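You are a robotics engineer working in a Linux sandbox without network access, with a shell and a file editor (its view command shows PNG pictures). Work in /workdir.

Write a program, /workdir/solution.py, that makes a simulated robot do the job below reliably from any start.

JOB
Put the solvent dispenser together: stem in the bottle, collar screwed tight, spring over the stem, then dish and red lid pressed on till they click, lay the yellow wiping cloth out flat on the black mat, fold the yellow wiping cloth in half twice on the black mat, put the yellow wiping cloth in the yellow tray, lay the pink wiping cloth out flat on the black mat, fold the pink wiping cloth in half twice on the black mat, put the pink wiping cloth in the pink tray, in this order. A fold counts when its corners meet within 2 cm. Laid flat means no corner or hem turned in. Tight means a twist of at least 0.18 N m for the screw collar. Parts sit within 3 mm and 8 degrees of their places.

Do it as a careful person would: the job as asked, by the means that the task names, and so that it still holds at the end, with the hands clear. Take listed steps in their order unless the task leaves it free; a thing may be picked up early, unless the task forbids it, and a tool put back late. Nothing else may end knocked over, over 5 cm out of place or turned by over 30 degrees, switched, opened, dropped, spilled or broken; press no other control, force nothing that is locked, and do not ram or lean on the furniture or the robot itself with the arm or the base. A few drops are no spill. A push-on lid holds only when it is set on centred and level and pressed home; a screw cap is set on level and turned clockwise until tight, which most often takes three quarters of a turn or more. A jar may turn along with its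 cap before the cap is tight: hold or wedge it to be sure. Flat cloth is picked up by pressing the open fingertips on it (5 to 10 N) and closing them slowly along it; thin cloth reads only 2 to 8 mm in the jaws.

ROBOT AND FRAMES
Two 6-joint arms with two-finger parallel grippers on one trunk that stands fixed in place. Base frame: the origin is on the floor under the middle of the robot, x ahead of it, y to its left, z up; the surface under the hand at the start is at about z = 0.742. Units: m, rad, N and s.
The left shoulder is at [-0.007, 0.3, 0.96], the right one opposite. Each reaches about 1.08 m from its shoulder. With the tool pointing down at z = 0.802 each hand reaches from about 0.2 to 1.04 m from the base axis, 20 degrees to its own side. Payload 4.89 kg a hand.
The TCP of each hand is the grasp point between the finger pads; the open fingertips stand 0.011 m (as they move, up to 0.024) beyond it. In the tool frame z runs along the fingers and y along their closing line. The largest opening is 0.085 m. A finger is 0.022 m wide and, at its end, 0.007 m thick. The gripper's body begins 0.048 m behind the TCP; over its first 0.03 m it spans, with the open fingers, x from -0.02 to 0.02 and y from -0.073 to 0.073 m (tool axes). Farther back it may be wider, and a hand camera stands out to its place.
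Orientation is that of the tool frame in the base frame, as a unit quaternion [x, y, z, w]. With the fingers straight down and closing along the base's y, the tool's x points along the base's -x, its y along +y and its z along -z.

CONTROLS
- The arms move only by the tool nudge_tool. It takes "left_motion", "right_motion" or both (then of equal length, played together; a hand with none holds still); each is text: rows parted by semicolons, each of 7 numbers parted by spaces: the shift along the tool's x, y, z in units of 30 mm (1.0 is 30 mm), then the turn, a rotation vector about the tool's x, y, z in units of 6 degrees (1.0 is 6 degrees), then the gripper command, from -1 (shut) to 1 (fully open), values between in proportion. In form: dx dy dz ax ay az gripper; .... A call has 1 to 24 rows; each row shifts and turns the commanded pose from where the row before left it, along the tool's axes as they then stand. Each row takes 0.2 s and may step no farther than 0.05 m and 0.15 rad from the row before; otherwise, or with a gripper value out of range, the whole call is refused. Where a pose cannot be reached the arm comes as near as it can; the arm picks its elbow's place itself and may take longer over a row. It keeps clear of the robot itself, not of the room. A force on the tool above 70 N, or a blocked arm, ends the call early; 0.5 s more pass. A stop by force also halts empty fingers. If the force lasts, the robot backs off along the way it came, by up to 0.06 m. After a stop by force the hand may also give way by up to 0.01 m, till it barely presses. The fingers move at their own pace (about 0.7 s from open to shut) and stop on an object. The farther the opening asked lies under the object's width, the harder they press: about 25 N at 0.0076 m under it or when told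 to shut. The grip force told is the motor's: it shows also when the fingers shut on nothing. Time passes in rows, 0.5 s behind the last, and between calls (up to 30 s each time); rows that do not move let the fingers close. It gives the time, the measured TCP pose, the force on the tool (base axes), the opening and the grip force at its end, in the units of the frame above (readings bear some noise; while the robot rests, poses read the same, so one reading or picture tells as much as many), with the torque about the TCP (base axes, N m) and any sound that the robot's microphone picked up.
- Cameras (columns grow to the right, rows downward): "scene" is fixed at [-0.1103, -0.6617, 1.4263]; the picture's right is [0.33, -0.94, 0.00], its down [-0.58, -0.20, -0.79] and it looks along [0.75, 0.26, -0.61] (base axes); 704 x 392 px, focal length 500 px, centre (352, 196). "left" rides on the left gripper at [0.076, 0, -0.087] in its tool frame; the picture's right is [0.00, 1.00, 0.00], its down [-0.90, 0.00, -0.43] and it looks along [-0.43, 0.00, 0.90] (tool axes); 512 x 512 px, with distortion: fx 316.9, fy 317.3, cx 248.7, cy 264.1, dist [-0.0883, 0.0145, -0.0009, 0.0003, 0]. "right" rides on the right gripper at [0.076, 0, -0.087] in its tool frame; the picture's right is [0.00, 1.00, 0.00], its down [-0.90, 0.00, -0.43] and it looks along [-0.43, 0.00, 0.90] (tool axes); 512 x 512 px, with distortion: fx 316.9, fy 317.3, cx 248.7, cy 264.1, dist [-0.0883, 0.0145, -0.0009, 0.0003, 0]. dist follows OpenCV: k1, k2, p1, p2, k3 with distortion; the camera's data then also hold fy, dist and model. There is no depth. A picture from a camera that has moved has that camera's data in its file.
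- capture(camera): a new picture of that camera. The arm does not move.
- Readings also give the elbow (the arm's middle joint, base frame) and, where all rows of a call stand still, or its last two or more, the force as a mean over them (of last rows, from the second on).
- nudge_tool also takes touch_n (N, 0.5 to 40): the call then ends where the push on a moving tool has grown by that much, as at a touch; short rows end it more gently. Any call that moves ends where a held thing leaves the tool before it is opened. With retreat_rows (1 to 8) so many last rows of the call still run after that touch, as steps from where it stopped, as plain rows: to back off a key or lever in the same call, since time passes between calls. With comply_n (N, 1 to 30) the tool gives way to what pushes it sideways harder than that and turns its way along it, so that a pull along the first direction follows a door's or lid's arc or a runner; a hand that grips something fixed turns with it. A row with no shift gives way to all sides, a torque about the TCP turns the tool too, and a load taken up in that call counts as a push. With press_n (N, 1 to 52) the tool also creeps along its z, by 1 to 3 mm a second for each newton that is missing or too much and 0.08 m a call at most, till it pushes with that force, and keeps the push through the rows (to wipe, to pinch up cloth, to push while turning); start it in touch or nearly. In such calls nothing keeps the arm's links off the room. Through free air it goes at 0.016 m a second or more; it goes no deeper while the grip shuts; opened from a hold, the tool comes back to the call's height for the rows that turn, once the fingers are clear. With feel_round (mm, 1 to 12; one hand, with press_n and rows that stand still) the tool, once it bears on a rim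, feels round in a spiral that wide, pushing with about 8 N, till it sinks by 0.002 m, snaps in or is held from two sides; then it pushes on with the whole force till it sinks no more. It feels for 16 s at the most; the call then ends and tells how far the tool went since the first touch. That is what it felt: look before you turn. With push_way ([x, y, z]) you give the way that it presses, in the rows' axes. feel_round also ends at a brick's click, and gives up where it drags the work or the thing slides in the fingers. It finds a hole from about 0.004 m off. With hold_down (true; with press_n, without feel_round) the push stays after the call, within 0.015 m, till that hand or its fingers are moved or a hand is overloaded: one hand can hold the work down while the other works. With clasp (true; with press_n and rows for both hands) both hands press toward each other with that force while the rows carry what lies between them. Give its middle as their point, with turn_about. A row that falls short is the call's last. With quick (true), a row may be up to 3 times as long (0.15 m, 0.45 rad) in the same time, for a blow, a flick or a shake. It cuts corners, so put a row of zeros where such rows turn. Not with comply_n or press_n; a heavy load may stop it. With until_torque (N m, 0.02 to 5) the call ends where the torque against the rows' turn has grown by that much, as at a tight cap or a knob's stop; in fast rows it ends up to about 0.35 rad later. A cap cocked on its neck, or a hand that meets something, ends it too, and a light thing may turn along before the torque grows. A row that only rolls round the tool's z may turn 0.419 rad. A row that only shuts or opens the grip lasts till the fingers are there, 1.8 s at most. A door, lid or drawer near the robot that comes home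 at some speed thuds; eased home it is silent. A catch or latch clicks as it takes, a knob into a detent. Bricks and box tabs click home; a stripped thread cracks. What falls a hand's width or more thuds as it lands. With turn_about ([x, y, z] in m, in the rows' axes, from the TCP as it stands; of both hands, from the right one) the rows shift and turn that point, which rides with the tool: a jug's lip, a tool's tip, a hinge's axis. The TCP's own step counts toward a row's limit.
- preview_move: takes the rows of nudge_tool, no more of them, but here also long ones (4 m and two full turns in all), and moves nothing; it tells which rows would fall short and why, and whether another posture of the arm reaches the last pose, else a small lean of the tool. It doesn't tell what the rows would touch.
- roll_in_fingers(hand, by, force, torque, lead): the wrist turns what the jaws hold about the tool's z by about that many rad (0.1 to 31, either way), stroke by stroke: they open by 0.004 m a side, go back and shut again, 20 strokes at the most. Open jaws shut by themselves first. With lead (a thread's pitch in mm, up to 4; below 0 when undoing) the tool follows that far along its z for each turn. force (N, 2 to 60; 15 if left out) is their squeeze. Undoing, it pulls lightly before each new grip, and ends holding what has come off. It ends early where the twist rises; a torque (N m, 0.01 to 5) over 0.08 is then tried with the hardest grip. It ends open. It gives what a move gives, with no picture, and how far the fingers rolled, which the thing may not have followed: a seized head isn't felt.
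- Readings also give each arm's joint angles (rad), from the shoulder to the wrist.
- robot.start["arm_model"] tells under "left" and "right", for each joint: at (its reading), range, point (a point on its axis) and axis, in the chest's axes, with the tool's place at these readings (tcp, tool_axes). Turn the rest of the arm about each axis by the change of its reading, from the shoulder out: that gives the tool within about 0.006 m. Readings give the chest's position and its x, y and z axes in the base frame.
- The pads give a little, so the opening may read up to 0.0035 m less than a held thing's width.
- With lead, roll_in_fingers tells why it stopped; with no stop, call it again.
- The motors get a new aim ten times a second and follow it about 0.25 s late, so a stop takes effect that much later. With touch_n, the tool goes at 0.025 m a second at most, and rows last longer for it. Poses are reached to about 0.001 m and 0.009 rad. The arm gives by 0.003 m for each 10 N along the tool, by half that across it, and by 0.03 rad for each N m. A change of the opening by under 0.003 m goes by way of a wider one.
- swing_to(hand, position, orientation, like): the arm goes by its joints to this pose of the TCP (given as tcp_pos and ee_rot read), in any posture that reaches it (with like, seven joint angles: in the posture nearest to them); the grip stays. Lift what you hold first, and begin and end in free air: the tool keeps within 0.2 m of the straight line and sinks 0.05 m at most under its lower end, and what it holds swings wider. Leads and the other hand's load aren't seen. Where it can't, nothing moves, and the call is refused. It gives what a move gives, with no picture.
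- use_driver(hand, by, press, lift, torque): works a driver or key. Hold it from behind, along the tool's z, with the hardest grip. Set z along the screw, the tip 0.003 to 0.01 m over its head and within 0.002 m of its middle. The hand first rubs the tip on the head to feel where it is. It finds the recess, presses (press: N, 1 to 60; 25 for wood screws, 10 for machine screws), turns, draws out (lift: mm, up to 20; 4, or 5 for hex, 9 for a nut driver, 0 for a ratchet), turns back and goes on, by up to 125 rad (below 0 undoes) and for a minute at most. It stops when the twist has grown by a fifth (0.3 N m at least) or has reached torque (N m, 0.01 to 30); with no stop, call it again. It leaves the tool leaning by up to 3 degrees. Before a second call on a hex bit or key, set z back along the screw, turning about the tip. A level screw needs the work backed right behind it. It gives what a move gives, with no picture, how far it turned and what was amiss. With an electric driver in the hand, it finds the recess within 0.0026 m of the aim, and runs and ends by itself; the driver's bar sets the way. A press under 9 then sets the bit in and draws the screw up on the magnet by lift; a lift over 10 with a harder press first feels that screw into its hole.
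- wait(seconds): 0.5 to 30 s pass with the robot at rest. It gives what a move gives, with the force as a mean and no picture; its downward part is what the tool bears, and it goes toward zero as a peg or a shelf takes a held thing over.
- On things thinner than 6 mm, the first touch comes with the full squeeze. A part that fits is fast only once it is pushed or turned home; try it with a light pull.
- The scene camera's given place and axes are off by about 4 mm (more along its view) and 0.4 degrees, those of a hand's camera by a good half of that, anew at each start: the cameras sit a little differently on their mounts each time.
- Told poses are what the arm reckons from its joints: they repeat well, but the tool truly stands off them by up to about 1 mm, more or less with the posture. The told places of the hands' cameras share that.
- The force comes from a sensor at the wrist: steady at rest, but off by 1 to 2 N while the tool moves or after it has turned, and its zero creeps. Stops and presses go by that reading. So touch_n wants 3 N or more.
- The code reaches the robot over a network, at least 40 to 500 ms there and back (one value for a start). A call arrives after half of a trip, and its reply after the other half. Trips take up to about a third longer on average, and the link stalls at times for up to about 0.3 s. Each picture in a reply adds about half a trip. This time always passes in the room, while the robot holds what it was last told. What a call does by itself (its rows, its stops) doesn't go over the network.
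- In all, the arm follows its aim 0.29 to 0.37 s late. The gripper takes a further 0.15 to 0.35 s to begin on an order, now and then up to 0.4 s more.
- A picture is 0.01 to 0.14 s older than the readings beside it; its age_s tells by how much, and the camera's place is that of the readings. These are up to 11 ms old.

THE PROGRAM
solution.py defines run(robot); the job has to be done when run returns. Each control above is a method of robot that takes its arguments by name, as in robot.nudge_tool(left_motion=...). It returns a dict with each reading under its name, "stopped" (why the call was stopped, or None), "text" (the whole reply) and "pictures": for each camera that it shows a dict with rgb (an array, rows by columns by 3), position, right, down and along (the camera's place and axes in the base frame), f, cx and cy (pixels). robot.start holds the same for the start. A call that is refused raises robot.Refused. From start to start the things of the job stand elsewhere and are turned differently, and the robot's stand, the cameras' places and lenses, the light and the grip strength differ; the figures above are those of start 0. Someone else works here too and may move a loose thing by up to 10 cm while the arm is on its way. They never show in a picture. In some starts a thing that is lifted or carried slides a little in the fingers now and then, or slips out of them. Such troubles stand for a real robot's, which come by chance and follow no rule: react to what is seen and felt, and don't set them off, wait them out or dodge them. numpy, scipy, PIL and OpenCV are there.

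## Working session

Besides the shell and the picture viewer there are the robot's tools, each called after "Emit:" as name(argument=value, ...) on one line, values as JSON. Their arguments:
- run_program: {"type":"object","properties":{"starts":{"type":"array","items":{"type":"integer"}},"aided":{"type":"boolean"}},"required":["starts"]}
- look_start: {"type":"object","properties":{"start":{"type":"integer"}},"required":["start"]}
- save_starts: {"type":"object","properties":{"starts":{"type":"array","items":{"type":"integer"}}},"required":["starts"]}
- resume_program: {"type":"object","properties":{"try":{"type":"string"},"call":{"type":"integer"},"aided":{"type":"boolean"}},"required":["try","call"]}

Start 0 reads:
time_s: 0.0
left_tcp_pos: [0.5602, -0.0136, 1.0455]
left_ee_rot: [0.0, 1.0, 0.0, 0.0]
left_ft_force: [0.0, 0.0, 0.0]
left_torque: [0.0, 0.0, 0.0]
left_finger_gap: 0.0851
left_grip_force: 0.1
left_joint angles: [0.511, 0.391, 0.0, 1.347, 1.738, 1.571, 0.511]
left_elbow: [0.1981, 0.3351, 1.3531]
right_tcp_pos: [0.4688, -0.5065, 1.1091]
right_ee_rot: [-0.001, 1.0, -0.001, 0.0]
right_ft_force: [0.0, 0.0, 0.0]
right_torque: [0.0, 0.0, 0.0]
right_finger_gap: 0.0851
right_grip_force: 0.1
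right_joint angles: [-0.534, -0.227, 0.0, 1.857, 1.63, 1.573, -0.536]
right_elbow: [-0.0191, -0.365, 1.3742]
chest position: [-0.0, 0.0002, 0.9604]
chest axes: [[1.0, 0.0004, 0.0], [-0.0004, 1.0, 0.0], [0.0, 0.0, 1.0]]
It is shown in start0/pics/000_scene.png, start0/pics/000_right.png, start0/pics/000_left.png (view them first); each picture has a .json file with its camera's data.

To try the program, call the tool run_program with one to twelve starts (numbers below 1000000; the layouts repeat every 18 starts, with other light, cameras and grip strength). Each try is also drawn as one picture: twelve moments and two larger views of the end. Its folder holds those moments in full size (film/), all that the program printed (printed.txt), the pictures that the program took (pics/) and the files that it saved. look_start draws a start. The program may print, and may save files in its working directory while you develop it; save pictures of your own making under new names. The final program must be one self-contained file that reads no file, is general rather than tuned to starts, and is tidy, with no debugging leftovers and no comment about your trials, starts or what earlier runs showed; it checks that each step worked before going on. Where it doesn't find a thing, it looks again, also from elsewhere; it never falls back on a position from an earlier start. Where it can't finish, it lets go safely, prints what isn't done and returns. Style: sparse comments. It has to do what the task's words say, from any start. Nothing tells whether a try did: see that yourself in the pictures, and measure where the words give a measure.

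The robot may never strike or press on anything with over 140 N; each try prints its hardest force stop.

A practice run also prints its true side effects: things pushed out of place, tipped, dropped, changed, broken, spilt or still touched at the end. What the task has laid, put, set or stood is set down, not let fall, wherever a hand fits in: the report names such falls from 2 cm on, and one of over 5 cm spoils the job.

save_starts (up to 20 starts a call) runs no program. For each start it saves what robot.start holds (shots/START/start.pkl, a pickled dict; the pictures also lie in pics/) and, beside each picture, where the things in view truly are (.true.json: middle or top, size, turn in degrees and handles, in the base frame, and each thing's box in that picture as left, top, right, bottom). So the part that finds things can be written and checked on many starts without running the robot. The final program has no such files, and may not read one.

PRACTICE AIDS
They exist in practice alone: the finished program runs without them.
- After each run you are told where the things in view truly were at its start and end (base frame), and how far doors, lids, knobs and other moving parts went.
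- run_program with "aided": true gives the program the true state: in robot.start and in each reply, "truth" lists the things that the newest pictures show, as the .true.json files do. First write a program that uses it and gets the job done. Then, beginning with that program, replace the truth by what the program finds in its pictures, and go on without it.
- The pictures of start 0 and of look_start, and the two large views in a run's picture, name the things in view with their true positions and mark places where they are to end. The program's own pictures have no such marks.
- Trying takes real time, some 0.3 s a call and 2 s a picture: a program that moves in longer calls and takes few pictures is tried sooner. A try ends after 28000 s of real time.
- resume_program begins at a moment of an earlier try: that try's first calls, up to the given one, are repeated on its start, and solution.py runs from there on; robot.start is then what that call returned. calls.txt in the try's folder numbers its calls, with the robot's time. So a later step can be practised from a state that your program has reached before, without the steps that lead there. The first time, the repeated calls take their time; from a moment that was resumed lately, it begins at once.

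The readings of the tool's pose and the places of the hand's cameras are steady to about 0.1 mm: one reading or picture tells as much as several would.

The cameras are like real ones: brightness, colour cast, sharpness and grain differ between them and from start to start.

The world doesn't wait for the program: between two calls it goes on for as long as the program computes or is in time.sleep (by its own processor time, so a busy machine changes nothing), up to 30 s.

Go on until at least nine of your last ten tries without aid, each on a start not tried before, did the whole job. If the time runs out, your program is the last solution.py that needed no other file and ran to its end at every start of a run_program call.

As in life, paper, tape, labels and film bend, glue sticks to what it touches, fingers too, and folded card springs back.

```bash
cd /workdir; ls -laR . | head -50; cat start0/pics/*.json; nproc; free -g; python3 -c "import cv2, scipy, numpy; print(cv2.__version__, scipy.__version__, numpy.__version__)"
```

```text
.:
total 16
drwxr-xr-x  4 agent agent 4096 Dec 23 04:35 .
drwxr-xr-x 22 root  root  4096 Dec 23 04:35 ..
drwxr-xr-x  2 agent agent 4096 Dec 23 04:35 pics
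drwxr-xr-x  3 agent agent 4096 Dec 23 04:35 start0

./pics:
total 8
drwxr-xr-x 2 agent agent 4096 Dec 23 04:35 .
drwxr-xr-x 4 agent agent 4096 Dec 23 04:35 ..

./start0:
total 12
drwxr-xr-x 3 agent agent 4096 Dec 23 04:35 .
drwxr-xr-x 4 agent agent 4096 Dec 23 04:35 ..
drwxr-xr-x 2 agent agent 4096 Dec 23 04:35 pics

./start0/pics:
total 1132
drwxr-xr-x 2 agent agent   4096 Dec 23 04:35 .
drwxr-xr-x 3 agent agent   4096 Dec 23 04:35 ..
-rw-r--r-- 1 agent agent    277 Jan  1  1970 000_left.json
-rw-r--r-- 1 agent agent 375942 Jan  1  1970 000_left.png
-rw-r--r-- 1 agent agent    276 Jan  1  1970 000_right.json
-rw-r--r-- 1 agent agent 332616 Jan  1  1970 000_right.png
-rw-r--r-- 1 agent agent    199 Jan  1  1970 000_scene.json
-rw-r--r-- 1 agent agent 424130 Jan  1  1970 000_scene.png
{"position": [0.4862, -0.0131, 1.1323], "right": [-0.0008, 1.0, -0.0017], "down": [0.9025, 0.0014, 0.4307], "along": [0.4307, -0.0013, -0.9025], "f": 316.9, "cx": 248.7, "cy": 264.1, "fy": 317.3, "dist": [-0.0883, 0.0145, -0.0009, 0.0003, 0], "model": "radial", "age_s": 0.027}{"position": [0.3935, -0.5058, 1.1958], "right": [-0.002, 1.0, -0.0032], "down": [0.9024, 0.0031, 0.4311], "along": [0.4311, -0.0021, -0.9024], "f": 316.9, "cx": 248.7, "cy": 264.1, "fy": 317.3, "dist": [-0.0883, 0.0145, -0.0009, 0.0003, 0], "model": "radial", "age_s": 0.039}{"position": [-0.1103, -0.6617, 1.4263], "right": [0.3299, -0.944, 0.0], "down": [-0.5754, -0.2011, -0.7927], "along": [0.7483, 0.2615, -0.6096], "f": 500.4, "cx": 352.0, "cy": 196.0, "age_s": 0.047}2
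               total        used        free      shared  buff/cache   available
Mem:               3           0           3           0           0           3
Swap:              0           0           0
4.12.0 1.16.1 2.3.5
```

View /workdir/start0/pics/000_scene.png

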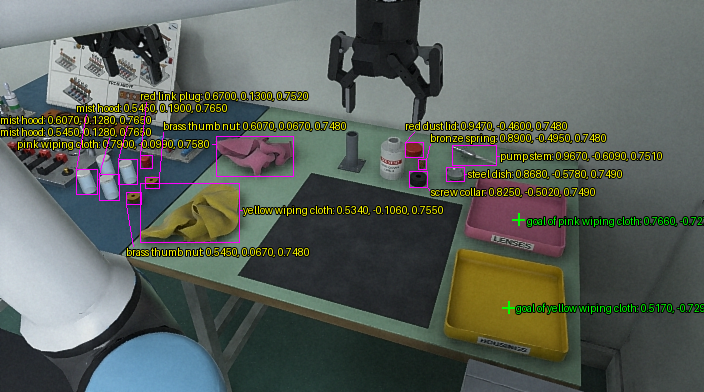

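View /workdir/start0/pics/000_left.png

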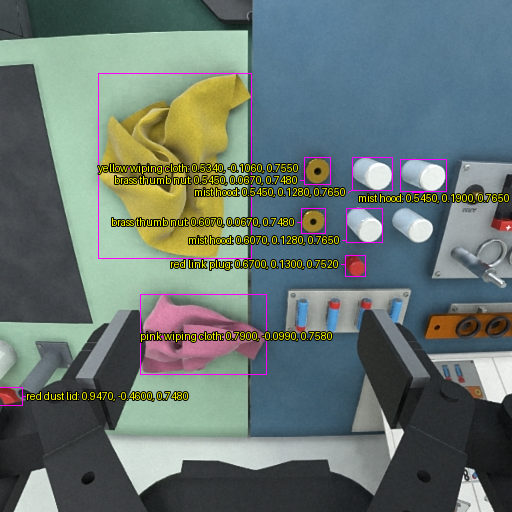

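View /workdir/start0/pics/000_right.png

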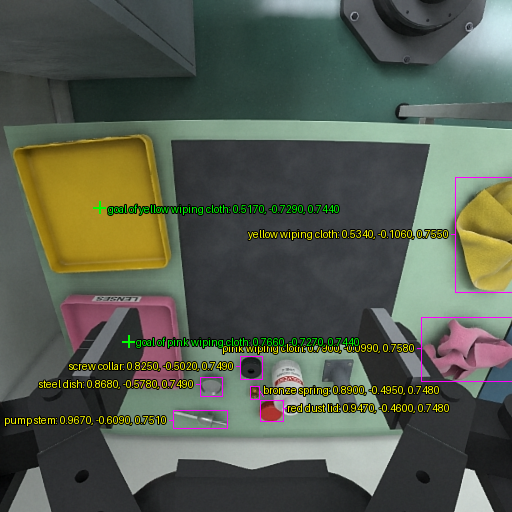

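Emit:
save_starts(starts=[0,1,2,3,4,5,6,7,8,9,10,11,12,13,14,15,16,17])

```text
shots/0: start.pkl, pics/000_scene.true.json, pics/000_right.true.json, pics/000_left.true.json
shots/1: start.pkl, pics/000_scene.true.json, pics/000_right.true.json, pics/000_left.true.json
shots/2: start.pkl, pics/000_scene.true.json, pics/000_right.true.json, pics/000_left.true.json
shots/3: start.pkl, pics/000_scene.true.json, pics/000_right.true.json, pics/000_left.true.json
shots/4: start.pkl, pics/000_scene.true.json, pics/000_right.true.json, pics/000_left.true.json
shots/5: start.pkl, pics/000_scene.true.json, pics/000_right.true.json, pics/000_left.true.json
shots/6: start.pkl, pics/000_scene.true.json, pics/000_right.true.json, pics/000_left.true.json
shots/7: start.pkl, pics/000_scene.true.json, pics/000_right.true.json, pics/000_left.true.json
shots/8: start.pkl, pics/000_scene.true.json, pics/000_right.true.json, pics/000_left.true.json
shots/9: start.pkl, pics/000_scene.true.json, pics/000_right.true.json, pics/000_left.true.json
shots/10: start.pkl, pics/000_scene.true.json, pics/000_right.true.json, pics/000_left.true.json
shots/11: start.pkl, pics/000_scene.true.json, pics/000_right.true.json, pics/000_left.true.json
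shots/12: start.pkl, pics/000_scene.true.json, pics/000_right.true.json, pics/000_left.true.json
shots/13: start.pkl, pics/000_scene.true.json, pics/000_right.true.json, pics/000_left.true.json
shots/14: start.pkl, pics/000_scene.true.json, pics/000_right.true.json, pics/000_left.true.json
shots/15: start.pkl, pics/000_scene.true.json, pics/000_right.true.json, pics/000_left.true.json
shots/16: start.pkl, pics/000_scene.true.json, pics/000_right.true.json, pics/000_left.true.json
shots/17: start.pkl, pics/000_scene.true.json, pics/000_right.true.json, pics/000_left.true.json
```

```bash
cd /workdir; ls shots/0 shots/0/pics; cat shots/0/pics/000_scene.true.json; echo; python3 -c "
import pickle
s=pickle.load(open('shots/0/start.pkl','rb'))
for k,v in s.items():
    if k=='pictures':
        for c,p in v.items(): print(c,{a:(b if a!='rgb' else b.shape) for a,b in p.items()})
    else: print(k,':',v)
"; pip list 2>/dev/null
```

```text
shots/0:
pics
start.pkl

shots/0/pics:
000_left.json
000_left.png
000_left.true.json
000_right.json
000_right.png
000_right.true.json
000_scene.json
000_scene.png
000_scene.true.json
{"time_s": 0.0, "things": [{"name": "pump stem", "centre": [0.967, -0.609, 0.751], "size": [0.03, 0.03, 0.114], "yaw": 172.0, "tilt": 82, "foot_top_z": [0.728, 0.774], "box": [452, 145, 496, 165]}, {"name": "bronze spring", "centre": [0.89, -0.495, 0.748], "size": [0.018, 0.018, 0.017], "yaw": 4.0, "tilt": 0, "foot_top_z": [0.74, 0.757], "box": [418, 159, 426, 169]}, {"name": "screw collar", "centre": [0.825, -0.502, 0.749], "size": [0.039, 0.039, 0.018], "yaw": 12.0, "tilt": 0, "foot_top_z": [0.74, 0.758], "box": [409, 171, 427, 187]}, {"name": "steel dish", "centre": [0.868, -0.578, 0.749], "size": [0.042, 0.042, 0.019], "yaw": 90.0, "tilt": 0, "foot_top_z":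 [0.74, 0.759], "box": [446, 167, 464, 181]}, {"name": "red dust lid", "centre": [0.947, -0.46, 0.748], "size": [0.047, 0.047, 0.016], "yaw": 152.0, "tilt": 0, "foot_top_z": [0.74, 0.756], "box": [405, 142, 423, 157]}, {"name": "yellow wiping cloth", "centre": [0.534, -0.106, 0.755], "corners": [[0.483, -0.166, 0.755], [0.632, -0.143, 0.764], [0.662, -0.058, 0.741], [0.454, -0.019, 0.742]], "top_z": 0.786, "own_corners": [[0.466, -0.011, 0.74], [0.477, -0.12, 0.741], [0.483, -0.166, 0.755], [0.662, -0.058, 0.741]], "lies_open": 0.33, "box": [140, 183, 239, 242]}, {"name": "black mat", "top": [0.6, -0.435, 0.742], "size": [0.356, 0.346], "yaw": -90.0}, {"name": "yellow tray", "top": [0.517, -0.729, 0.744], "size": [0.184, 0.184], "yaw": -86.0}, {"name": "pink wiping cloth", "centre": [0.79, -0.099, 0.758], "corners": [[0.72, -0.135, 0.741], [0.819, -0.188, 0.744], [0.835, -0.005, 0.752], [0.794, 0.014, 0.741]], "top_z": 0.797, "own_corners": [[0.779, -0.095, 0.741], [0.834, -0.173, 0.779], [0.75, -0.104, 0.774], [0.823, -0.014, 0.741]], "lies_open": 0.25, "box": [216, 136, 293, 176]}, {"name": "pink tray", "top": [0.766, -0.727, 0.744], "size": [0.184, 0.184], "yaw": -90.0}, {"name": "brass thumb nut", "centre": [0.545, 0.067, 0.748], "size": [0.028, 0.028, 0.016], "yaw": -90.0, "tilt": 0, "foot_top_z": [0.74, 0.756], "box": [126, 192, 141, 204]}, {"name": "mist hood", "centre": [0.545, 0.128, 0.765], "size": [0.029, 0.029, 0.05], "yaw": -90.0, "tilt": 0, "foot_top_z": [0.74, 0.79], "box": [99, 174, 119, 200]}, {"name": "brass thumb nut", "centre": [0.607, 0.067, 0.748], "size": [0.028, 0.028, 0.016], "yaw": -90.0, "tilt": 0, "foot_top_z": [0.74, 0.756], "box": [145, 177, 159, 188]}, {"name": "mist hood", "centre": [0.607, 0.128, 0.765], "size": [0.029, 0.029, 0.05], "yaw":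 -90.0, "tilt": 0, "foot_top_z": [0.74, 0.79], "box": [118, 159, 137, 184]}, {"name": "mist hood", "centre": [0.545, 0.19, 0.765], "size": [0.029, 0.029, 0.05], "yaw": -90.0, "tilt": 0, "foot_top_z": [0.74, 0.79], "box": [76, 169, 97, 194]}, {"name": "red link plug", "centre": [0.67, 0.13, 0.752], "size": [0.022, 0.022, 0.024], "yaw": -90.0, "tilt": 0, "foot_top_z": [0.74, 0.764], "box": [140, 155, 152, 168]}]}
stopped : None
text : time_s: 0.0
left_tcp_pos: [0.5602, -0.0136, 1.0455]
left_ee_rot: [0.0, 1.0, 0.0, 0.0]
left_ft_force: [0.0, 0.0, 0.0]
left_torque: [0.0, 0.0, 0.0]
left_finger_gap: 0.0851
left_grip_force: 0.1
left_joint angles: [0.511, 0.391, 0.0, 1.347, 1.738, 1.571, 0.511]
left_elbow: [0.1981, 0.3351, 1.3531]
right_tcp_pos: [0.4688, -0.5065, 1.1091]
right_ee_rot: [-0.001, 1.0, -0.001, 0.0]
right_ft_force: [0.0, 0.0, 0.0]
right_torque: [0.0, 0.0, 0.0]
right_finger_gap: 0.0851
right_grip_force: 0.1
right_joint angles: [-0.534, -0.227, 0.0, 1.857, 1.63, 1.573, -0.536]
right_elbow: [-0.0191, -0.365, 1.3742]
chest position: [-0.0, 0.0002, 0.9604]
chest axes: [[1.0, 0.0004, 0.0], [-0.0004, 1.0, 0.0], [0.0, 0.0, 1.0]]
time_s : 0.0
left_tcp_pos : [0.5602, -0.0136, 1.0455]
left_ee_rot : [0.0, 1.0, 0.0, 0.0]
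left_ft_force : [0.0, 0.0, 0.0]
left_torque : [0.0, 0.0, 0.0]
left_finger_gap : 0.0851
left_grip_force : 0.1
left_joint angles : [0.511, 0.391, 0.0, 1.347, 1.738, 1.571, 0.511]
left_elbow : [0.1981, 0.3351, 1.3531]
right_tcp_pos : [0.4688, -0.5065, 1.1091]
right_ee_rot : [-0.001, 1.0, -0.001, 0.0]
right_ft_force : [0.0, 0.0, 0.0]
right_torque : [0.0, 0.0, 0.0]
right_finger_gap : 0.0851
right_grip_force : 0.1
right_joint angles : [-0.534, -0.227, 0.0, 1.857, 1.63, 1.573, -0.536]
right_elbow : [-0.0191, -0.365, 1.3742]
chest position : [-0.0, 0.0002, 0.9604]
chest axes : [[1.0, 0.0004, 0.0], [-0.0004, 1.0, 0.0], [0.0, 0.0, 1.0]]
scene {'position': array([-0.1103, -0.6617,  1.4263]), 'right': array([ 0.3299, -0.944 ,  0.    ]), 'down': array([-0.5754, -0.2011, -0.7927]), 'along': array([ 0.7483,  0.2615, -0.6096]), 'f': 500.4, 'cx': 352.0, 'cy': 196.0, 'age_s': 0.047, 'rgb': (392, 704, 3)}
right {'position': array([ 0.3935, -0.5058,  1.1958]), 'right': array([-0.002 ,  1.    , -0.0032]), 'down': array([0.9024, 0.0031, 0.4311]), 'along': array([ 0.4311, -0.0021, -0.9024]), 'f': 316.9, 'cx': 248.7, 'cy': 264.1, 'fy': 317.3, 'dist': array([-0.0883,  0.0145, -0.0009,  0.0003,  0.    ]), 'model': 'radial', 'age_s': 0.039, 'rgb': (512, 512, 3)}
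left {'position': array([ 0.4862, -0.0131,  1.1323]), 'right': array([-8.0e-04,  1.0e+00, -1.7e-03]), 'down': array([0.9025, 0.0014, 0.4307]), 'along': array([ 0.4307, -0.0013, -0.9025]), 'f': 316.9, 'cx': 248.7, 'cy': 264.1, 'fy': 317.3, 'dist': array([-0.0883,  0.0145, -0.0009,  0.0003,  0.    ]), 'model': 'radial', 'age_s': 0.027, 'rgb': (512, 512, 3)}
arm_model : {'left': {'at': [0.51051, 0.39078, 0.0, 1.34739, 1.73817, 1.57062, 0.51068], 'range': [[-2.96706, 2.96706], [-1.65806, 1.95477], [0.0, 0.0], [0.03491, 2.86234], [-1.15192, 4.76475], [-2.96706, 2.96706], [-3.05433, 3.05433]], 'point': [[0.06, 0.42, 0.0], [-0.0074, 0.2996, 0.0], [-0.0074, 0.2996, 0.0], [0.1978, 0.3348, 0.393], [0.535, 0.1459, 0.3277], [0.473, 0.0351, 0.3277], [0.5602, -0.0138, 0.2277]], 'axis': [[0.0, 0.0, -1.0], [0.4887, 0.8725, 0.0], [0.0, 0.0, 0.0], [0.4887, 0.8725, 0.0], [-0.4887, -0.8725, 0.0], [0.8725, -0.4887, 0.0001], [0.0, 0.0002, 1.0]], 'slides': [False, False, False, False, False, False, False], 'tcp': [0.5602, -0.0138, 0.0857], 'tool_axes': [[-1.0, -0.0002, 0.0], [-0.0002, 1.0, -0.0002], [0.0, -0.0002, -1.0]]}, 'right': {'at': [-0.53425, -0.22724, 0.0, 1.85686, 1.63084, 1.57219, -0.53582], 'range': [[-2.96706, 2.96706], [-1.65806, 1.95477], [0.0, 0.0], [0.03491, 2.86234], [-1.15192, 4.76475], [-2.96706, 2.96706], [-3.05433, 3.05433]], 'point': [[0.06, -0.42, 0.0], [0.1303, -0.3012, 0.0], [0.1303, -0.3012, 0.0], [-0.0188, -0.3652, 0.4141], [0.3179, -0.5645, 0.391], [0.3826, -0.4552, 0.391], [0.4687, -0.5063, 0.2912]], 'axis': [[0.0, 0.0, 1.0], [0.5092, 0.8606, 0.0], [0.0, 0.0, 0.0], [0.5092, 0.8606, 0.0], [-0.5092, -0.8606, 0.0], [-0.8606, 0.5092, -0.0012], [0.0003, -0.0019, -1.0]], 'slides': [False, False, False, False, False, False, False], 'tcp': [0.4687, -0.5066, 0.1491], 'tool_axes':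 [[-1.0, -0.0015, -0.0003], [-0.0015, 1.0, -0.0019], [0.0003, -0.0019, -1.0]]}}
```

```bash
cd /workdir; mkdir -p tmp; python3 -c "
import pickle,json,cv2,numpy as np
ims=[];imr=[]
for i in range(18):
    s=pickle.load(open(f'shots/{i}/start.pkl','rb'))
    a=s['pictures']['scene']['rgb'][:,:,::-1].copy(); cv2.putText(a,str(i),(10,380),0,1,(0,255,255),2); ims.append(a)
    imr.append(s['pictures']['right']['rgb'][:,:,::-1])
    T={}
    for c in ['scene','right','left']:
        for t in json.load(open(f'shots/{i}/pics/000_{c}.true.json'))['things']:
            T[t['name']]=t
    print(i,s['left_tcp_pos'],s['right_tcp_pos'],s['chest position'], s['pictures']['scene']['position'])
    for n,t in T.items():
        if n in('mist hood','brass thumb nut','red link plug'): continue
        print('   ',n,{k:v for k,v in t.items() if k not in('name','box','corners','own_corners')})
for k in range(3):
    cv2.imwrite(f'tmp/sc{k}.png',np.vstack([np.hstack(ims[k*6+j*2:k*6+j*2+2]) for j in range(3)]))
"
```

```text
0 [0.5602, -0.0136, 1.0455] [0.4688, -0.5065, 1.1091] [-0.0, 0.0002, 0.9604] [-0.1103 -0.6617  1.4263]
    pump stem {'centre': [0.967, -0.609, 0.751], 'size': [0.03, 0.03, 0.114], 'yaw': 172.0, 'tilt': 82, 'foot_top_z': [0.728, 0.774]}
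    bronze spring {'centre': [0.89, -0.495, 0.748], 'size': [0.018, 0.018, 0.017], 'yaw': 4.0, 'tilt': 0, 'foot_top_z': [0.74, 0.757]}
    screw collar {'centre': [0.825, -0.502, 0.749], 'size': [0.039, 0.039, 0.018], 'yaw': 12.0, 'tilt': 0, 'foot_top_z': [0.74, 0.758]}
    steel dish {'centre': [0.868, -0.578, 0.749], 'size': [0.042, 0.042, 0.019], 'yaw': 90.0, 'tilt': 0, 'foot_top_z': [0.74, 0.759]}
    red dust lid {'centre': [0.947, -0.46, 0.748], 'size': [0.047, 0.047, 0.016], 'yaw': 152.0, 'tilt': 0, 'foot_top_z': [0.74, 0.756]}
    yellow wiping cloth {'centre': [0.534, -0.106, 0.755], 'top_z': 0.786, 'lies_open': 0.33}
    black mat {'top': [0.6, -0.435, 0.742], 'size': [0.356, 0.346], 'yaw': -90.0}
    yellow tray {'top': [0.517, -0.729, 0.744], 'size': [0.184, 0.184], 'yaw': -86.0}
    pink wiping cloth {'centre': [0.79, -0.099, 0.758], 'top_z': 0.797, 'lies_open': 0.25}
    pink tray {'top': [0.766, -0.727, 0.744], 'size': [0.184, 0.184], 'yaw': -90.0}
1 [0.5606, -0.0201, 1.0713] [0.4988, -0.3837, 1.0978] [0.0, 0.0001, 0.96] [ 0.795  -0.861   1.6441]
    pump stem {'centre': [0.771, -0.471, 0.751], 'size': [0.03, 0.03, 0.114], 'yaw': 133.0, 'tilt': 82, 'foot_top_z': [0.728, 0.774]}
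    bronze spring {'centre': [0.828, -0.275, 0.748], 'size': [0.018, 0.018, 0.017], 'yaw': 158.0, 'tilt': 0, 'foot_top_z': [0.74, 0.757]}
    screw collar {'centre': [0.781, -0.147, 0.749], 'size': [0.039, 0.039, 0.018], 'yaw': -117.0, 'tilt': 0, 'foot_top_z': [0.74, 0.758]}
    steel dish {'centre': [0.634, -0.402, 0.751], 'size': [0.042, 0.042, 0.019], 'yaw': 28.0, 'tilt': 0, 'foot_top_z': [0.742, 0.761]}
    red dust lid {'centre': [0.896, -0.061, 0.748], 'size': [0.047, 0.047, 0.016], 'yaw': 48.0, 'tilt': 0, 'foot_top_z': [0.74, 0.756]}
    yellow wiping cloth {'centre': [0.468, -0.056, 0.757], 'top_z': 0.793, 'lies_open': 0.33}
    black mat {'top': [0.55, -0.335, 0.742], 'size': [0.356, 0.346], 'yaw': -90.0}
    yellow tray {'top': [0.48, -0.623, 0.744], 'size': [0.184, 0.184], 'yaw': -98.0}
    pink wiping cloth {'centre': [0.737, -0.014, 0.761], 'top_z': 0.804, 'lies_open': 0.28}
    pink tray {'top': [0.699, -0.633, 0.744], 'size': [0.184, 0.184], 'yaw': -89.0}
    blue battery cell {'centre': [0.7, 0.164, 0.753], 'size': [0.015, 0.05, 0.014], 'yaw': -90.0, 'tilt': 0, 'foot_top_z': [0.746, 0.76]}
2 [0.4735, 0.0234, 1.1004] [0.4961, -0.4818, 1.0431] [-0.0001, 0.0, 0.9598] [0.7615 0.2137 1.6418]
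    pump stem {'centre': [0.82, -0.18, 0.751], 'size': [0.03, 0.03, 0.114], 'yaw': -104.0, 'tilt': 82, 'foot_top_z': [0.728, 0.774]}
    bronze spring {'centre': [0.658, -0.367, 0.75], 'size': [0.018, 0.018, 0.017], 'yaw': 87.0, 'tilt': 0, 'foot_top_z': [0.742, 0.759]}
    screw collar {'centre': [0.647, -0.287, 0.751], 'size': [0.039, 0.039, 0.018], 'yaw': -83.0, 'tilt': 0, 'foot_top_z': [0.742, 0.76]}
    steel dish {'centre': [0.778, -0.498, 0.749], 'size': [0.042, 0.042, 0.019], 'yaw': 168.0, 'tilt': 0, 'foot_top_z': [0.74, 0.759]}
    red dust lid {'centre': [0.89, -0.427, 0.748], 'size': [0.047, 0.047, 0.016], 'yaw': -4.0, 'tilt': 0, 'foot_top_z': [0.74, 0.756]}
    yellow wiping cloth {'centre': [0.486, -0.091, 0.756], 'top_z': 0.786, 'lies_open': 0.34}
    black mat {'top': [0.55, -0.385, 0.742], 'size': [0.356, 0.346], 'yaw': -90.0}
    yellow tray {'centre': [0.481, -0.678, 0.755], 'size': [0.19, 0.19, 0.03], 'yaw': -96.0, 'tilt': 0, 'foot_top_z': [0.74, 0.77]}
    pink wiping cloth {'centre': [0.736, -0.08, 0.76], 'top_z': 0.792, 'lies_open': 0.27}
    pink tray {'top': [0.729, -0.672, 0.744], 'size': [0.184, 0.184], 'yaw': -83.0}
3 [0.4741, -0.0142, 1.1064] [0.4183, -0.5467, 1.0169] [0.0, -0.0001, 0.96] [0.6141 0.2964 1.5522]
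    pump stem {'centre': [0.771, -0.502, 0.752], 'size': [0.03, 0.03, 0.114], 'yaw': 81.0, 'tilt': 83, 'foot_top_z': [0.728, 0.775]}
    bronze spring {'centre': [0.71, -0.506, 0.75], 'size': [0.018, 0.018, 0.017], 'yaw': 70.0, 'tilt': 0, 'foot_top_z': [0.742, 0.759]}
    screw collar {'centre': [0.655, -0.493, 0.751], 'size': [0.039, 0.039, 0.018], 'yaw': 49.0, 'tilt': 0, 'foot_top_z': [0.742, 0.76]}
    steel dish {'centre': [0.646, -0.382, 0.751], 'size': [0.042, 0.042, 0.019], 'yaw': 22.0, 'tilt': 0, 'foot_top_z': [0.742, 0.761]}
    red dust lid {'centre': [0.771, -0.255, 0.748], 'size': [0.047, 0.047, 0.016], 'yaw': 107.0, 'tilt': 0, 'foot_top_z': [0.74, 0.756]}
    yellow wiping cloth {'centre': [0.489, -0.129, 0.756], 'top_z': 0.791, 'lies_open': 0.34}
    black mat {'top': [0.55, -0.435, 0.742], 'size': [0.356, 0.346], 'yaw': -90.0}
    yellow tray {'centre': [0.476, -0.723, 0.755], 'size': [0.19, 0.19, 0.03], 'yaw': -96.0, 'tilt': 0, 'foot_top_z': [0.74, 0.77]}
    pink wiping cloth {'centre': [0.786, -0.132, 0.759], 'top_z': 0.792, 'lies_open': 0.29}
    pink tray {'top': [0.702, -0.721, 0.744], 'size': [0.184, 0.184], 'yaw': -93.0}
4 [0.4717, -0.0472, 1.1118] [0.3981, -0.5357, 1.0269] [-0.0, -0.0, 0.9601] [0.6114 0.1936 1.6397]
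    pump stem {'centre': [0.768, -0.37, 0.754], 'size': [0.03, 0.03, 0.114], 'yaw': -179.0, 'tilt': 89, 'foot_top_z': [0.738, 0.77]}
    bronze spring {'centre': [0.719, -0.361, 0.75], 'size': [0.018, 0.018, 0.017], 'yaw': 130.0, 'tilt': 0, 'foot_top_z': [0.742, 0.759]}
    screw collar {'centre': [0.637, -0.442, 0.751], 'size': [0.039, 0.039, 0.018], 'yaw': -100.0, 'tilt': 0, 'foot_top_z': [0.742, 0.76]}
    steel dish {'centre': [0.887, -0.528, 0.749], 'size': [0.042, 0.042, 0.019], 'yaw': 13.0, 'tilt': 0, 'foot_top_z': [0.74, 0.759]}
    red dust lid {'centre': [0.823, -0.197, 0.748], 'size': [0.047, 0.047, 0.016], 'yaw': 14.0, 'tilt': 0, 'foot_top_z': [0.74, 0.756]}
    yellow wiping cloth {'centre': [0.468, -0.192, 0.756], 'top_z': 0.797, 'lies_open': 0.33}
    black mat {'top': [0.55, -0.485, 0.742], 'size': [0.356, 0.346], 'yaw': -90.0}
    yellow tray {'centre': [0.485, -0.78, 0.755], 'size': [0.19, 0.19, 0.03], 'yaw': -88.0, 'tilt': 0, 'foot_top_z': [0.74, 0.77]}
    pink wiping cloth {'centre': [0.743, -0.138, 0.76], 'top_z': 0.793, 'lies_open': 0.27}
    pink tray {'top': [0.742, -0.774, 0.744], 'size': [0.184, 0.184], 'yaw': -82.0}
5 [0.5549, 0.0778, 1.1114] [0.6105, -0.4742, 1.0275] [0.0001, 0.0001, 0.96] [0.7369 0.6721 1.708 ]
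    pump stem {'centre': [0.905, -0.317, 0.751], 'size': [0.03, 0.03, 0.114], 'yaw': 11.0, 'tilt': 82, 'foot_top_z': [0.728, 0.774]}
    bronze spring {'centre': [1.008, -0.358, 0.748], 'size': [0.018, 0.018, 0.017], 'yaw': -126.0, 'tilt': 0, 'foot_top_z': [0.74, 0.757]}
    screw collar {'centre': [0.597, -0.391, 0.751], 'size': [0.039, 0.039, 0.018], 'yaw': 171.0, 'tilt': 0, 'foot_top_z': [0.742, 0.76]}
    steel dish {'centre': [0.951, -0.497, 0.749], 'size': [0.042, 0.042, 0.019], 'yaw': -122.0, 'tilt': 0, 'foot_top_z': [0.74, 0.759]}
    red dust lid {'centre': [0.87, -0.131, 0.748], 'size': [0.047, 0.047, 0.016], 'yaw': 137.0, 'tilt': 0, 'foot_top_z': [0.74, 0.756]}
    yellow wiping cloth {'centre': [0.563, -0.063, 0.756], 'top_z': 0.793, 'lies_open': 0.34}
    black mat {'top': [0.6, -0.335, 0.742], 'size': [0.356, 0.346], 'yaw': -90.0}
    yellow tray {'centre': [0.525, -0.622, 0.755], 'size': [0.19, 0.19, 0.03], 'yaw': -96.0, 'tilt': 0, 'foot_top_z': [0.74, 0.77]}
    pink wiping cloth {'centre': [0.842, -0.015, 0.757], 'top_z': 0.804, 'lies_open': 0.35}
    pink tray {'centre': [0.754, -0.616, 0.755], 'size': [0.19, 0.19, 0.03], 'yaw': -91.0, 'tilt': 0, 'foot_top_z': [0.74, 0.77]}
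    dispenser bottle {'centre': [0.84, -0.335, 0.786], 'size': [0.056, 0.056, 0.092], 'yaw': -90.0, 'tilt': 0, 'foot_top_z': [0.74, 0.832]}
6 [0.4735, 0.0261, 1.1117] [0.498, -0.5449, 1.0565] [0.0002, -0.0, 0.9599] [0.5909 0.3778 1.5079]
    pump stem {'centre': [0.936, -0.264, 0.751], 'size': [0.03, 0.03, 0.114], 'yaw': -98.0, 'tilt': 82, 'foot_top_z': [0.728, 0.774]}
    bronze spring {'centre': [0.628, -0.438, 0.75], 'size': [0.018, 0.018, 0.017], 'yaw': -20.0, 'tilt': 0, 'foot_top_z': [0.742, 0.759]}
    screw collar {'centre': [0.825, -0.437, 0.749], 'size': [0.039, 0.039, 0.018], 'yaw': 67.0, 'tilt': 0, 'foot_top_z': [0.74, 0.758]}
    steel dish {'centre': [0.937, -0.518, 0.749], 'size': [0.042, 0.042, 0.019], 'yaw': 45.0, 'tilt': 0, 'foot_top_z': [0.74, 0.759]}
    red dust lid {'centre': [0.697, -0.155, 0.75], 'size': [0.047, 0.047, 0.016], 'yaw': -55.0, 'tilt': 0, 'foot_top_z': [0.742, 0.758]}
    yellow wiping cloth {'centre': [0.55, -0.03, 0.758], 'top_z': 0.793, 'lies_open': 0.32}
    black mat {'top': [0.6, -0.335, 0.742], 'size': [0.356, 0.346], 'yaw': -90.0}
    yellow tray {'centre': [0.517, -0.625, 0.755], 'size': [0.19, 0.19, 0.03], 'yaw': -92.0, 'tilt': 0, 'foot_top_z': [0.74, 0.77]}
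    pink wiping cloth {'centre': [0.781, 0.009, 0.76], 'top_z': 0.797, 'lies_open': 0.27}
    pink tray {'centre': [0.779, -0.626, 0.755], 'size': [0.19, 0.19, 0.03], 'yaw': -81.0, 'tilt': 0, 'foot_top_z': [0.74, 0.77]}
7 [0.4734, 0.0283, 1.1163] [0.4619, -0.5271, 1.0788] [0.0, -0.0, 0.9601] [0.8669 0.3198 1.4919]
    pump stem {'centre': [0.819, -0.176, 0.751], 'size': [0.03, 0.03, 0.114], 'yaw': -89.0, 'tilt': 82, 'foot_top_z': [0.728, 0.774]}
    bronze spring {'centre': [0.937, -0.271, 0.748], 'size': [0.018, 0.018, 0.017], 'yaw': -88.0, 'tilt': 0, 'foot_top_z': [0.74, 0.757]}
    screw collar {'centre': [0.836, -0.568, 0.749], 'size': [0.039, 0.039, 0.018], 'yaw': -179.0, 'tilt': 0, 'foot_top_z': [0.74, 0.758]}
    steel dish {'centre': [0.587, -0.328, 0.751], 'size': [0.042, 0.042, 0.019], 'yaw': -18.0, 'tilt': 0, 'foot_top_z': [0.742, 0.761]}
    red dust lid {'centre': [0.935, -0.39, 0.748], 'size': [0.047, 0.047, 0.016], 'yaw': 40.0, 'tilt': 0, 'foot_top_z': [0.74, 0.756]}
    yellow wiping cloth {'centre': [0.448, -0.085, 0.755], 'top_z': 0.793, 'lies_open': 0.34}
    black mat {'top': [0.55, -0.385, 0.742], 'size': [0.356, 0.346], 'yaw': -90.0}
    yellow tray {'centre': [0.466, -0.68, 0.755], 'size': [0.19, 0.19, 0.03], 'yaw': -90.0, 'tilt': 0, 'foot_top_z': [0.74, 0.77]}
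    pink wiping cloth {'centre': [0.708, -0.101, 0.761], 'top_z': 0.802, 'lies_open': 0.27}
    pink tray {'top': [0.697, -0.685, 0.744], 'size': [0.184, 0.184], 'yaw': -86.0}
8 [0.5598, 0.0318, 1.0931] [0.4112, -0.4763, 1.1197] [0.0, -0.0001, 0.96] [0.8926 0.3624 1.4627]
    pump stem {'centre': [0.902, -0.174, 0.751], 'size': [0.03, 0.03, 0.114], 'yaw': -162.0, 'tilt': 82, 'foot_top_z': [0.728, 0.774]}
    bronze spring {'centre': [0.681, -0.325, 0.75], 'size': [0.018, 0.018, 0.017], 'yaw': -69.0, 'tilt': 0, 'foot_top_z': [0.742, 0.759]}
    screw collar {'centre': [0.7, -0.475, 0.751], 'size': [0.039, 0.039, 0.018], 'yaw': 87.0, 'tilt': 0, 'foot_top_z': [0.742, 0.76]}
    steel dish {'centre': [0.664, -0.397, 0.751], 'size': [0.042, 0.042, 0.019], 'yaw': 22.0, 'tilt': 0, 'foot_top_z': [0.742, 0.761]}
    red dust lid {'centre': [0.99, -0.41, 0.748], 'size': [0.047, 0.047, 0.016], 'yaw': 31.0, 'tilt': 0, 'foot_top_z': [0.74, 0.756]}
    yellow wiping cloth {'centre': [0.563, -0.063, 0.756], 'top_z': 0.793, 'lies_open': 0.34}
    black mat {'top': [0.6, -0.335, 0.742], 'size': [0.356, 0.346], 'yaw': -90.0}
    yellow tray {'top': [0.53, -0.643, 0.744], 'size': [0.184, 0.184], 'yaw': -90.0}
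    pink wiping cloth {'centre': [0.793, -0.013, 0.762], 'top_z': 0.8, 'lies_open': 0.24}
    pink tray {'top': [0.776, -0.631, 0.744], 'size': [0.184, 0.184], 'yaw': -94.0}
    blue battery cell {'centre': [0.75, 0.164, 0.753], 'size': [0.015, 0.05, 0.014], 'yaw': -90.0, 'tilt': 0, 'foot_top_z': [0.746, 0.76]}
9 [0.5604, -0.0041, 1.0612] [0.5223, -0.4617, 1.0307] [0.0001, 0.0, 0.96] [0.9059 0.5502 1.7323]
    pump stem {'centre': [0.755, -0.258, 0.752], 'size': [0.03, 0.03, 0.114], 'yaw': -43.0, 'tilt': 80, 'foot_top_z': [0.728, 0.777]}
    bronze spring {'centre': [0.899, -0.166, 0.748], 'size': [0.018, 0.018, 0.017], 'yaw': -139.0, 'tilt': 0, 'foot_top_z': [0.74, 0.757]}
    screw collar {'centre': [0.897, -0.518, 0.749], 'size': [0.039, 0.039, 0.018], 'yaw': 4.0, 'tilt': 0, 'foot_top_z': [0.74, 0.758]}
    steel dish {'centre': [0.959, -0.31, 0.749], 'size': [0.042, 0.042, 0.019], 'yaw': -174.0, 'tilt': 0, 'foot_top_z': [0.74, 0.759]}
    red dust lid {'centre': [0.711, -0.496, 0.75], 'size': [0.047, 0.047, 0.016], 'yaw': 67.0, 'tilt': 0, 'foot_top_z': [0.742, 0.758]}
    yellow wiping cloth {'centre': [0.502, -0.092, 0.757], 'top_z': 0.789, 'lies_open': 0.33}
    black mat {'top': [0.6, -0.385, 0.742], 'size': [0.356, 0.346], 'yaw': -90.0}
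    yellow tray {'centre': [0.529, -0.673, 0.755], 'size': [0.19, 0.19, 0.03], 'yaw': -88.0, 'tilt': 0, 'foot_top_z': [0.74, 0.77]}
    pink wiping cloth {'centre': [0.78, -0.055, 0.76], 'top_z': 0.81, 'lies_open': 0.28}
    pink tray {'top': [0.751, -0.675, 0.744], 'size': [0.184, 0.184], 'yaw': -82.0}
10 [0.5592, 0.0389, 1.0799] [0.6231, -0.4903, 1.0994] [0.0001, -0.0, 0.96] [ 0.8261 -0.8701  1.6493]
    pump stem {'centre': [0.966, -0.237, 0.751], 'size': [0.03, 0.03, 0.114], 'yaw': -5.0, 'tilt': 82, 'foot_top_z': [0.728, 0.774]}
    bronze spring {'centre': [0.997, -0.451, 0.748], 'size': [0.018, 0.018, 0.017], 'yaw': -10.0, 'tilt': 0, 'foot_top_z': [0.74, 0.757]}
    screw collar {'centre': [0.945, -0.2, 0.749], 'size': [0.039, 0.039, 0.018], 'yaw': 54.0, 'tilt': 0, 'foot_top_z': [0.74, 0.758]}
    steel dish {'centre': [0.884, -0.457, 0.749], 'size': [0.042, 0.042, 0.019], 'yaw': -89.0, 'tilt': 0, 'foot_top_z': [0.74, 0.759]}
    red dust lid {'centre': [0.708, -0.404, 0.75], 'size': [0.047, 0.047, 0.016], 'yaw': 123.0, 'tilt': 0, 'foot_top_z': [0.742, 0.758]}
    yellow wiping cloth {'centre': [0.512, -0.038, 0.755], 'top_z': 0.791, 'lies_open': 0.32}
    black mat {'top': [0.6, -0.335, 0.742], 'size': [0.356, 0.346], 'yaw': -90.0}
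    yellow tray {'centre': [0.535, -0.625, 0.755], 'size': [0.19, 0.19, 0.03], 'yaw': -90.0, 'tilt': 0, 'foot_top_z': [0.74, 0.77]}
    pink wiping cloth {'centre': [0.814, 0.007, 0.757], 'top_z': 0.788, 'lies_open': 0.3}
    pink tray {'top': [0.765, -0.632, 0.744], 'size': [0.184, 0.184], 'yaw': -90.0}
11 [0.5596, -0.0303, 1.0662] [0.4935, -0.5487, 1.0522] [0.0002, -0.0, 0.9598] [0.9097 0.1759 1.6248]
    pump stem {'centre': [0.758, -0.508, 0.753], 'size': [0.03, 0.03, 0.114], 'yaw': -168.0, 'tilt': 82, 'foot_top_z': [0.73, 0.776]}
    bronze spring {'centre': [0.851, -0.278, 0.748], 'size': [0.018, 0.018, 0.017], 'yaw': 150.0, 'tilt': 0, 'foot_top_z': [0.74, 0.757]}
    screw collar {'centre': [0.928, -0.56, 0.749], 'size': [0.039, 0.039, 0.018], 'yaw': 165.0, 'tilt': 0, 'foot_top_z': [0.74, 0.758]}
    steel dish {'centre': [0.947, -0.248, 0.749], 'size': [0.042, 0.042, 0.019], 'yaw': -103.0, 'tilt': 0, 'foot_top_z': [0.74, 0.759]}
    red dust lid {'centre': [0.977, -0.449, 0.748], 'size': [0.047, 0.047, 0.016], 'yaw': 175.0, 'tilt': 0, 'foot_top_z': [0.74, 0.756]}
    yellow wiping cloth {'centre': [0.564, -0.16, 0.755], 'top_z': 0.788, 'lies_open': 0.34}
    black mat {'top': [0.65, -0.435, 0.742], 'size': [0.356, 0.346], 'yaw': -90.0}
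    yellow tray {'centre': [0.571, -0.727, 0.755], 'size': [0.19, 0.19, 0.03], 'yaw': -92.0, 'tilt': 0, 'foot_top_z': [0.74, 0.77]}
    pink wiping cloth {'centre': [0.832, -0.161, 0.757], 'top_z': 0.788, 'lies_open': 0.27}
    pink tray {'top': [0.851, -0.736, 0.744], 'size': [0.184, 0.184], 'yaw': -89.0}
12 [0.4735, -0.0178, 1.1148] [0.5344, -0.6003, 1.0193] [0.0001, -0.0, 0.9599] [0.7919 0.3449 1.9695]
    pump stem {'centre': [0.806, -0.478, 0.751], 'size': [0.03, 0.03, 0.114], 'yaw': 121.0, 'tilt': 82, 'foot_top_z': [0.728, 0.774]}
    bronze spring {'centre': [0.92, -0.534, 0.748], 'size': [0.018, 0.018, 0.017], 'yaw': 40.0, 'tilt': 0, 'foot_top_z': [0.74, 0.757]}
    screw collar {'centre': [0.628, -0.343, 0.751], 'size': [0.039, 0.039, 0.018], 'yaw': -56.0, 'tilt': 0, 'foot_top_z': [0.742, 0.76]}
    steel dish {'centre': [0.612, -0.486, 0.751], 'size': [0.042, 0.042, 0.019], 'yaw': -76.0, 'tilt': 0, 'foot_top_z': [0.742, 0.761]}
    red dust lid {'centre': [0.712, -0.364, 0.75], 'size': [0.047, 0.047, 0.016], 'yaw': -106.0, 'tilt': 0, 'foot_top_z': [0.742, 0.758]}
    yellow wiping cloth {'centre': [0.459, -0.08, 0.754], 'top_z': 0.792, 'lies_open': 0.37}
    black mat {'top': [0.55, -0.385, 0.742], 'size': [0.356, 0.346], 'yaw': -90.0}
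    yellow tray {'centre': [0.484, -0.671, 0.755], 'size': [0.19, 0.19, 0.03], 'yaw': -86.0, 'tilt': 0, 'foot_top_z': [0.74, 0.77]}
    pink wiping cloth {'centre': [0.749, -0.081, 0.758], 'top_z': 0.791, 'lies_open': 0.29}
    pink tray {'centre': [0.753, -0.684, 0.755], 'size': [0.19, 0.19, 0.03], 'yaw': -84.0, 'tilt': 0, 'foot_top_z': [0.74, 0.77]}
13 [0.5597, -0.0346, 1.0326] [0.4611, -0.5503, 1.0436] [0.0001, 0.0, 0.96] [0.7896 0.1922 1.5955]
    pump stem {'centre': [0.886, -0.233, 0.751], 'size': [0.03, 0.03, 0.114], 'yaw': 169.0, 'tilt': 82, 'foot_top_z': [0.728, 0.774]}
    bronze spring {'centre': [0.777, -0.287, 0.748], 'size': [0.018, 0.018, 0.017], 'yaw': -23.0, 'tilt': 0, 'foot_top_z': [0.74, 0.757]}
    screw collar {'centre': [0.829, -0.593, 0.749], 'size': [0.039, 0.039, 0.018], 'yaw': -56.0, 'tilt': 0, 'foot_top_z': [0.74, 0.758]}
    steel dish {'centre': [0.874, -0.338, 0.749], 'size': [0.042, 0.042, 0.019], 'yaw': 174.0, 'tilt': 0, 'foot_top_z': [0.74, 0.759]}
    red dust lid {'centre': [0.926, -0.456, 0.748], 'size': [0.047, 0.047, 0.016], 'yaw': 153.0, 'tilt': 0, 'foot_top_z': [0.74, 0.756]}
    yellow wiping cloth {'centre': [0.513, -0.213, 0.756], 'top_z': 0.793, 'lies_open': 0.34}
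    black mat {'top': [0.55, -0.485, 0.742], 'size': [0.356, 0.346], 'yaw': -90.0}
    yellow tray {'top': [0.485, -0.771, 0.744], 'size': [0.184, 0.184], 'yaw': -93.0}
    pink wiping cloth {'centre': [0.765, -0.183, 0.762], 'top_z': 0.807, 'lies_open': 0.27}
    pink tray {'top': [0.731, -0.778, 0.744], 'size': [0.184, 0.184], 'yaw': -83.0}
14 [0.5605, -0.0009, 1.0965] [0.514, -0.5126, 1.1211] [-0.0001, 0.0001, 0.9601] [0.667  0.3017 1.5563]
    pump stem {'centre': [0.914, -0.482, 0.751], 'size': [0.03, 0.03, 0.114], 'yaw': 78.0, 'tilt': 82, 'foot_top_z': [0.728, 0.774]}
    bronze spring {'centre': [0.821, -0.152, 0.748], 'size': [0.018, 0.018, 0.017], 'yaw': -155.0, 'tilt': 0, 'foot_top_z': [0.74, 0.757]}
    screw collar {'centre': [0.81, -0.49, 0.749], 'size': [0.039, 0.039, 0.018], 'yaw': -11.0, 'tilt': 0, 'foot_top_z': [0.74, 0.758]}
    steel dish {'centre': [0.67, -0.419, 0.751], 'size': [0.042, 0.042, 0.019], 'yaw': 97.0, 'tilt': 0, 'foot_top_z': [0.742, 0.761]}
    red dust lid {'centre': [0.903, -0.339, 0.748], 'size': [0.047, 0.047, 0.016], 'yaw': 122.0, 'tilt': 0, 'foot_top_z': [0.74, 0.756]}
    yellow wiping cloth {'centre': [0.486, -0.076, 0.756], 'top_z': 0.784, 'lies_open': 0.34}
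    black mat {'top': [0.55, -0.385, 0.742], 'size': [0.356, 0.346], 'yaw': -90.0}
    yellow tray {'top': [0.473, -0.68, 0.744], 'size': [0.184, 0.184], 'yaw': -88.0}
    pink wiping cloth {'centre': [0.791, -0.041, 0.759], 'top_z': 0.795, 'lies_open': 0.29}
    pink tray {'top': [0.74, -0.693, 0.744], 'size': [0.184, 0.184], 'yaw': -90.0}
    blue battery cell {'centre': [0.7, 0.114, 0.753], 'size': [0.015, 0.05, 0.014], 'yaw': -90.0, 'tilt': 0, 'foot_top_z': [0.746, 0.76]}
15 [0.5569, 0.0623, 1.0434] [0.6113, -0.4805, 1.0978] [0.0001, -0.0001, 0.9597] [0.9756 0.1938 1.635 ]
    pump stem {'centre': [0.95, -0.528, 0.751], 'size': [0.03, 0.03, 0.114], 'yaw': 20.0, 'tilt': 82, 'foot_top_z': [0.728, 0.774]}
    bronze spring {'centre': [0.947, -0.264, 0.748], 'size': [0.018, 0.018, 0.017], 'yaw': 61.0, 'tilt': 0, 'foot_top_z': [0.74, 0.757]}
    screw collar {'centre': [0.701, -0.339, 0.751], 'size': [0.039, 0.039, 0.018], 'yaw': -132.0, 'tilt': 0, 'foot_top_z': [0.742, 0.76]}
    steel dish {'centre': [0.968, -0.389, 0.749], 'size': [0.042, 0.042, 0.019], 'yaw': 108.0, 'tilt': 0, 'foot_top_z': [0.74, 0.759]}
    red dust lid {'centre': [0.938, -0.144, 0.748], 'size': [0.047, 0.047, 0.016], 'yaw': 168.0, 'tilt': 0, 'foot_top_z': [0.74, 0.756]}
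    yellow wiping cloth {'centre': [0.583, -0.073, 0.759], 'top_z': 0.805, 'lies_open': 0.31}
    black mat {'top': [0.65, -0.385, 0.742], 'size': [0.356, 0.346], 'yaw': -90.0}
    yellow tray {'top': [0.585, -0.675, 0.744], 'size': [0.184, 0.184], 'yaw': -90.0}
    pink wiping cloth {'centre': [0.84, -0.13, 0.76], 'top_z': 0.8, 'lies_open': 0.26}
    pink tray {'top': [0.8, -0.675, 0.744], 'size': [0.184, 0.184], 'yaw': -90.0}
16 [0.5609, 0.0032, 1.0517] [0.4577, -0.4454, 1.0545] [0.0, -0.0001, 0.96] [-0.1603 -0.6694  1.3976]
    pump stem {'centre': [0.854, -0.094, 0.751], 'size': [0.03, 0.03, 0.114], 'yaw': 73.0, 'tilt': 82, 'foot_top_z': [0.728, 0.774]}
    bronze spring {'centre': [0.636, -0.436, 0.75], 'size': [0.018, 0.018, 0.017], 'yaw': -72.0, 'tilt': 0, 'foot_top_z': [0.742, 0.759]}
    screw collar {'centre': [0.89, -0.275, 0.749], 'size': [0.039, 0.039, 0.018], 'yaw': -57.0, 'tilt': 0, 'foot_top_z': [0.74, 0.758]}
    steel dish {'centre': [0.833, -0.473, 0.749], 'size': [0.042, 0.042, 0.019], 'yaw': 1.0, 'tilt': 0, 'foot_top_z': [0.74, 0.759]}
    red dust lid {'centre': [0.596, -0.332, 0.75], 'size': [0.047, 0.047, 0.016], 'yaw': 159.0, 'tilt': 0, 'foot_top_z': [0.742, 0.758]}
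    yellow wiping cloth {'centre': [0.474, -0.085, 0.759], 'top_z': 0.8, 'lies_open': 0.33}
    black mat {'top': [0.55, -0.385, 0.742], 'size': [0.356, 0.346], 'yaw': -90.0}
    yellow tray {'top': [0.49, -0.689, 0.744], 'size': [0.184, 0.184], 'yaw': -93.0}
    pink wiping cloth {'centre': [0.71, -0.056, 0.76], 'top_z': 0.797, 'lies_open': 0.28}
    pink tray {'top': [0.737, -0.678, 0.744], 'size': [0.184, 0.184], 'yaw': -92.0}
    blue battery cell {'centre': [0.7, 0.114, 0.753], 'size': [0.015, 0.05, 0.014], 'yaw': -90.0, 'tilt': 0, 'foot_top_z': [0.746, 0.76]}
17 [0.4739, -0.0212, 1.1044] [0.4355, -0.4879, 1.1062] [0.0003, -0.0001, 0.96] [ 0.1778 -0.9229  1.6557]
    pump stem {'centre': [0.817, -0.562, 0.751], 'size': [0.03, 0.03, 0.114], 'yaw': -87.0, 'tilt': 82, 'foot_top_z': [0.728, 0.774]}
    bronze spring {'centre': [0.646, -0.609, 0.75], 'size': [0.018, 0.018, 0.017], 'yaw': -8.0, 'tilt': 0, 'foot_top_z': [0.742, 0.759]}
    screw collar {'centre': [0.89, -0.396, 0.749], 'size': [0.039, 0.039, 0.018], 'yaw': 42.0, 'tilt': 0, 'foot_top_z': [0.74, 0.758]}
    steel dish {'centre': [0.581, -0.414, 0.751], 'size': [0.042, 0.042, 0.019], 'yaw': -16.0, 'tilt': 0, 'foot_top_z': [0.742, 0.761]}
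    red dust lid {'centre': [0.626, -0.521, 0.75], 'size': [0.047, 0.047, 0.016], 'yaw': -3.0, 'tilt': 0, 'foot_top_z': [0.742, 0.758]}
    yellow wiping cloth {'centre': [0.476, -0.198, 0.756], 'top_z': 0.789, 'lies_open': 0.35}
    black mat {'top': [0.55, -0.485, 0.742], 'size': [0.356, 0.346], 'yaw': -90.0}
    yellow tray {'top': [0.484, -0.775, 0.744], 'size': [0.184, 0.184], 'yaw': -93.0}
    pink wiping cloth {'centre': [0.737, -0.158, 0.757], 'top_z': 0.786, 'lies_open': 0.27}
    pink tray {'top': [0.722, -0.776, 0.744], 'size': [0.184, 0.184], 'yaw': -82.0}
```

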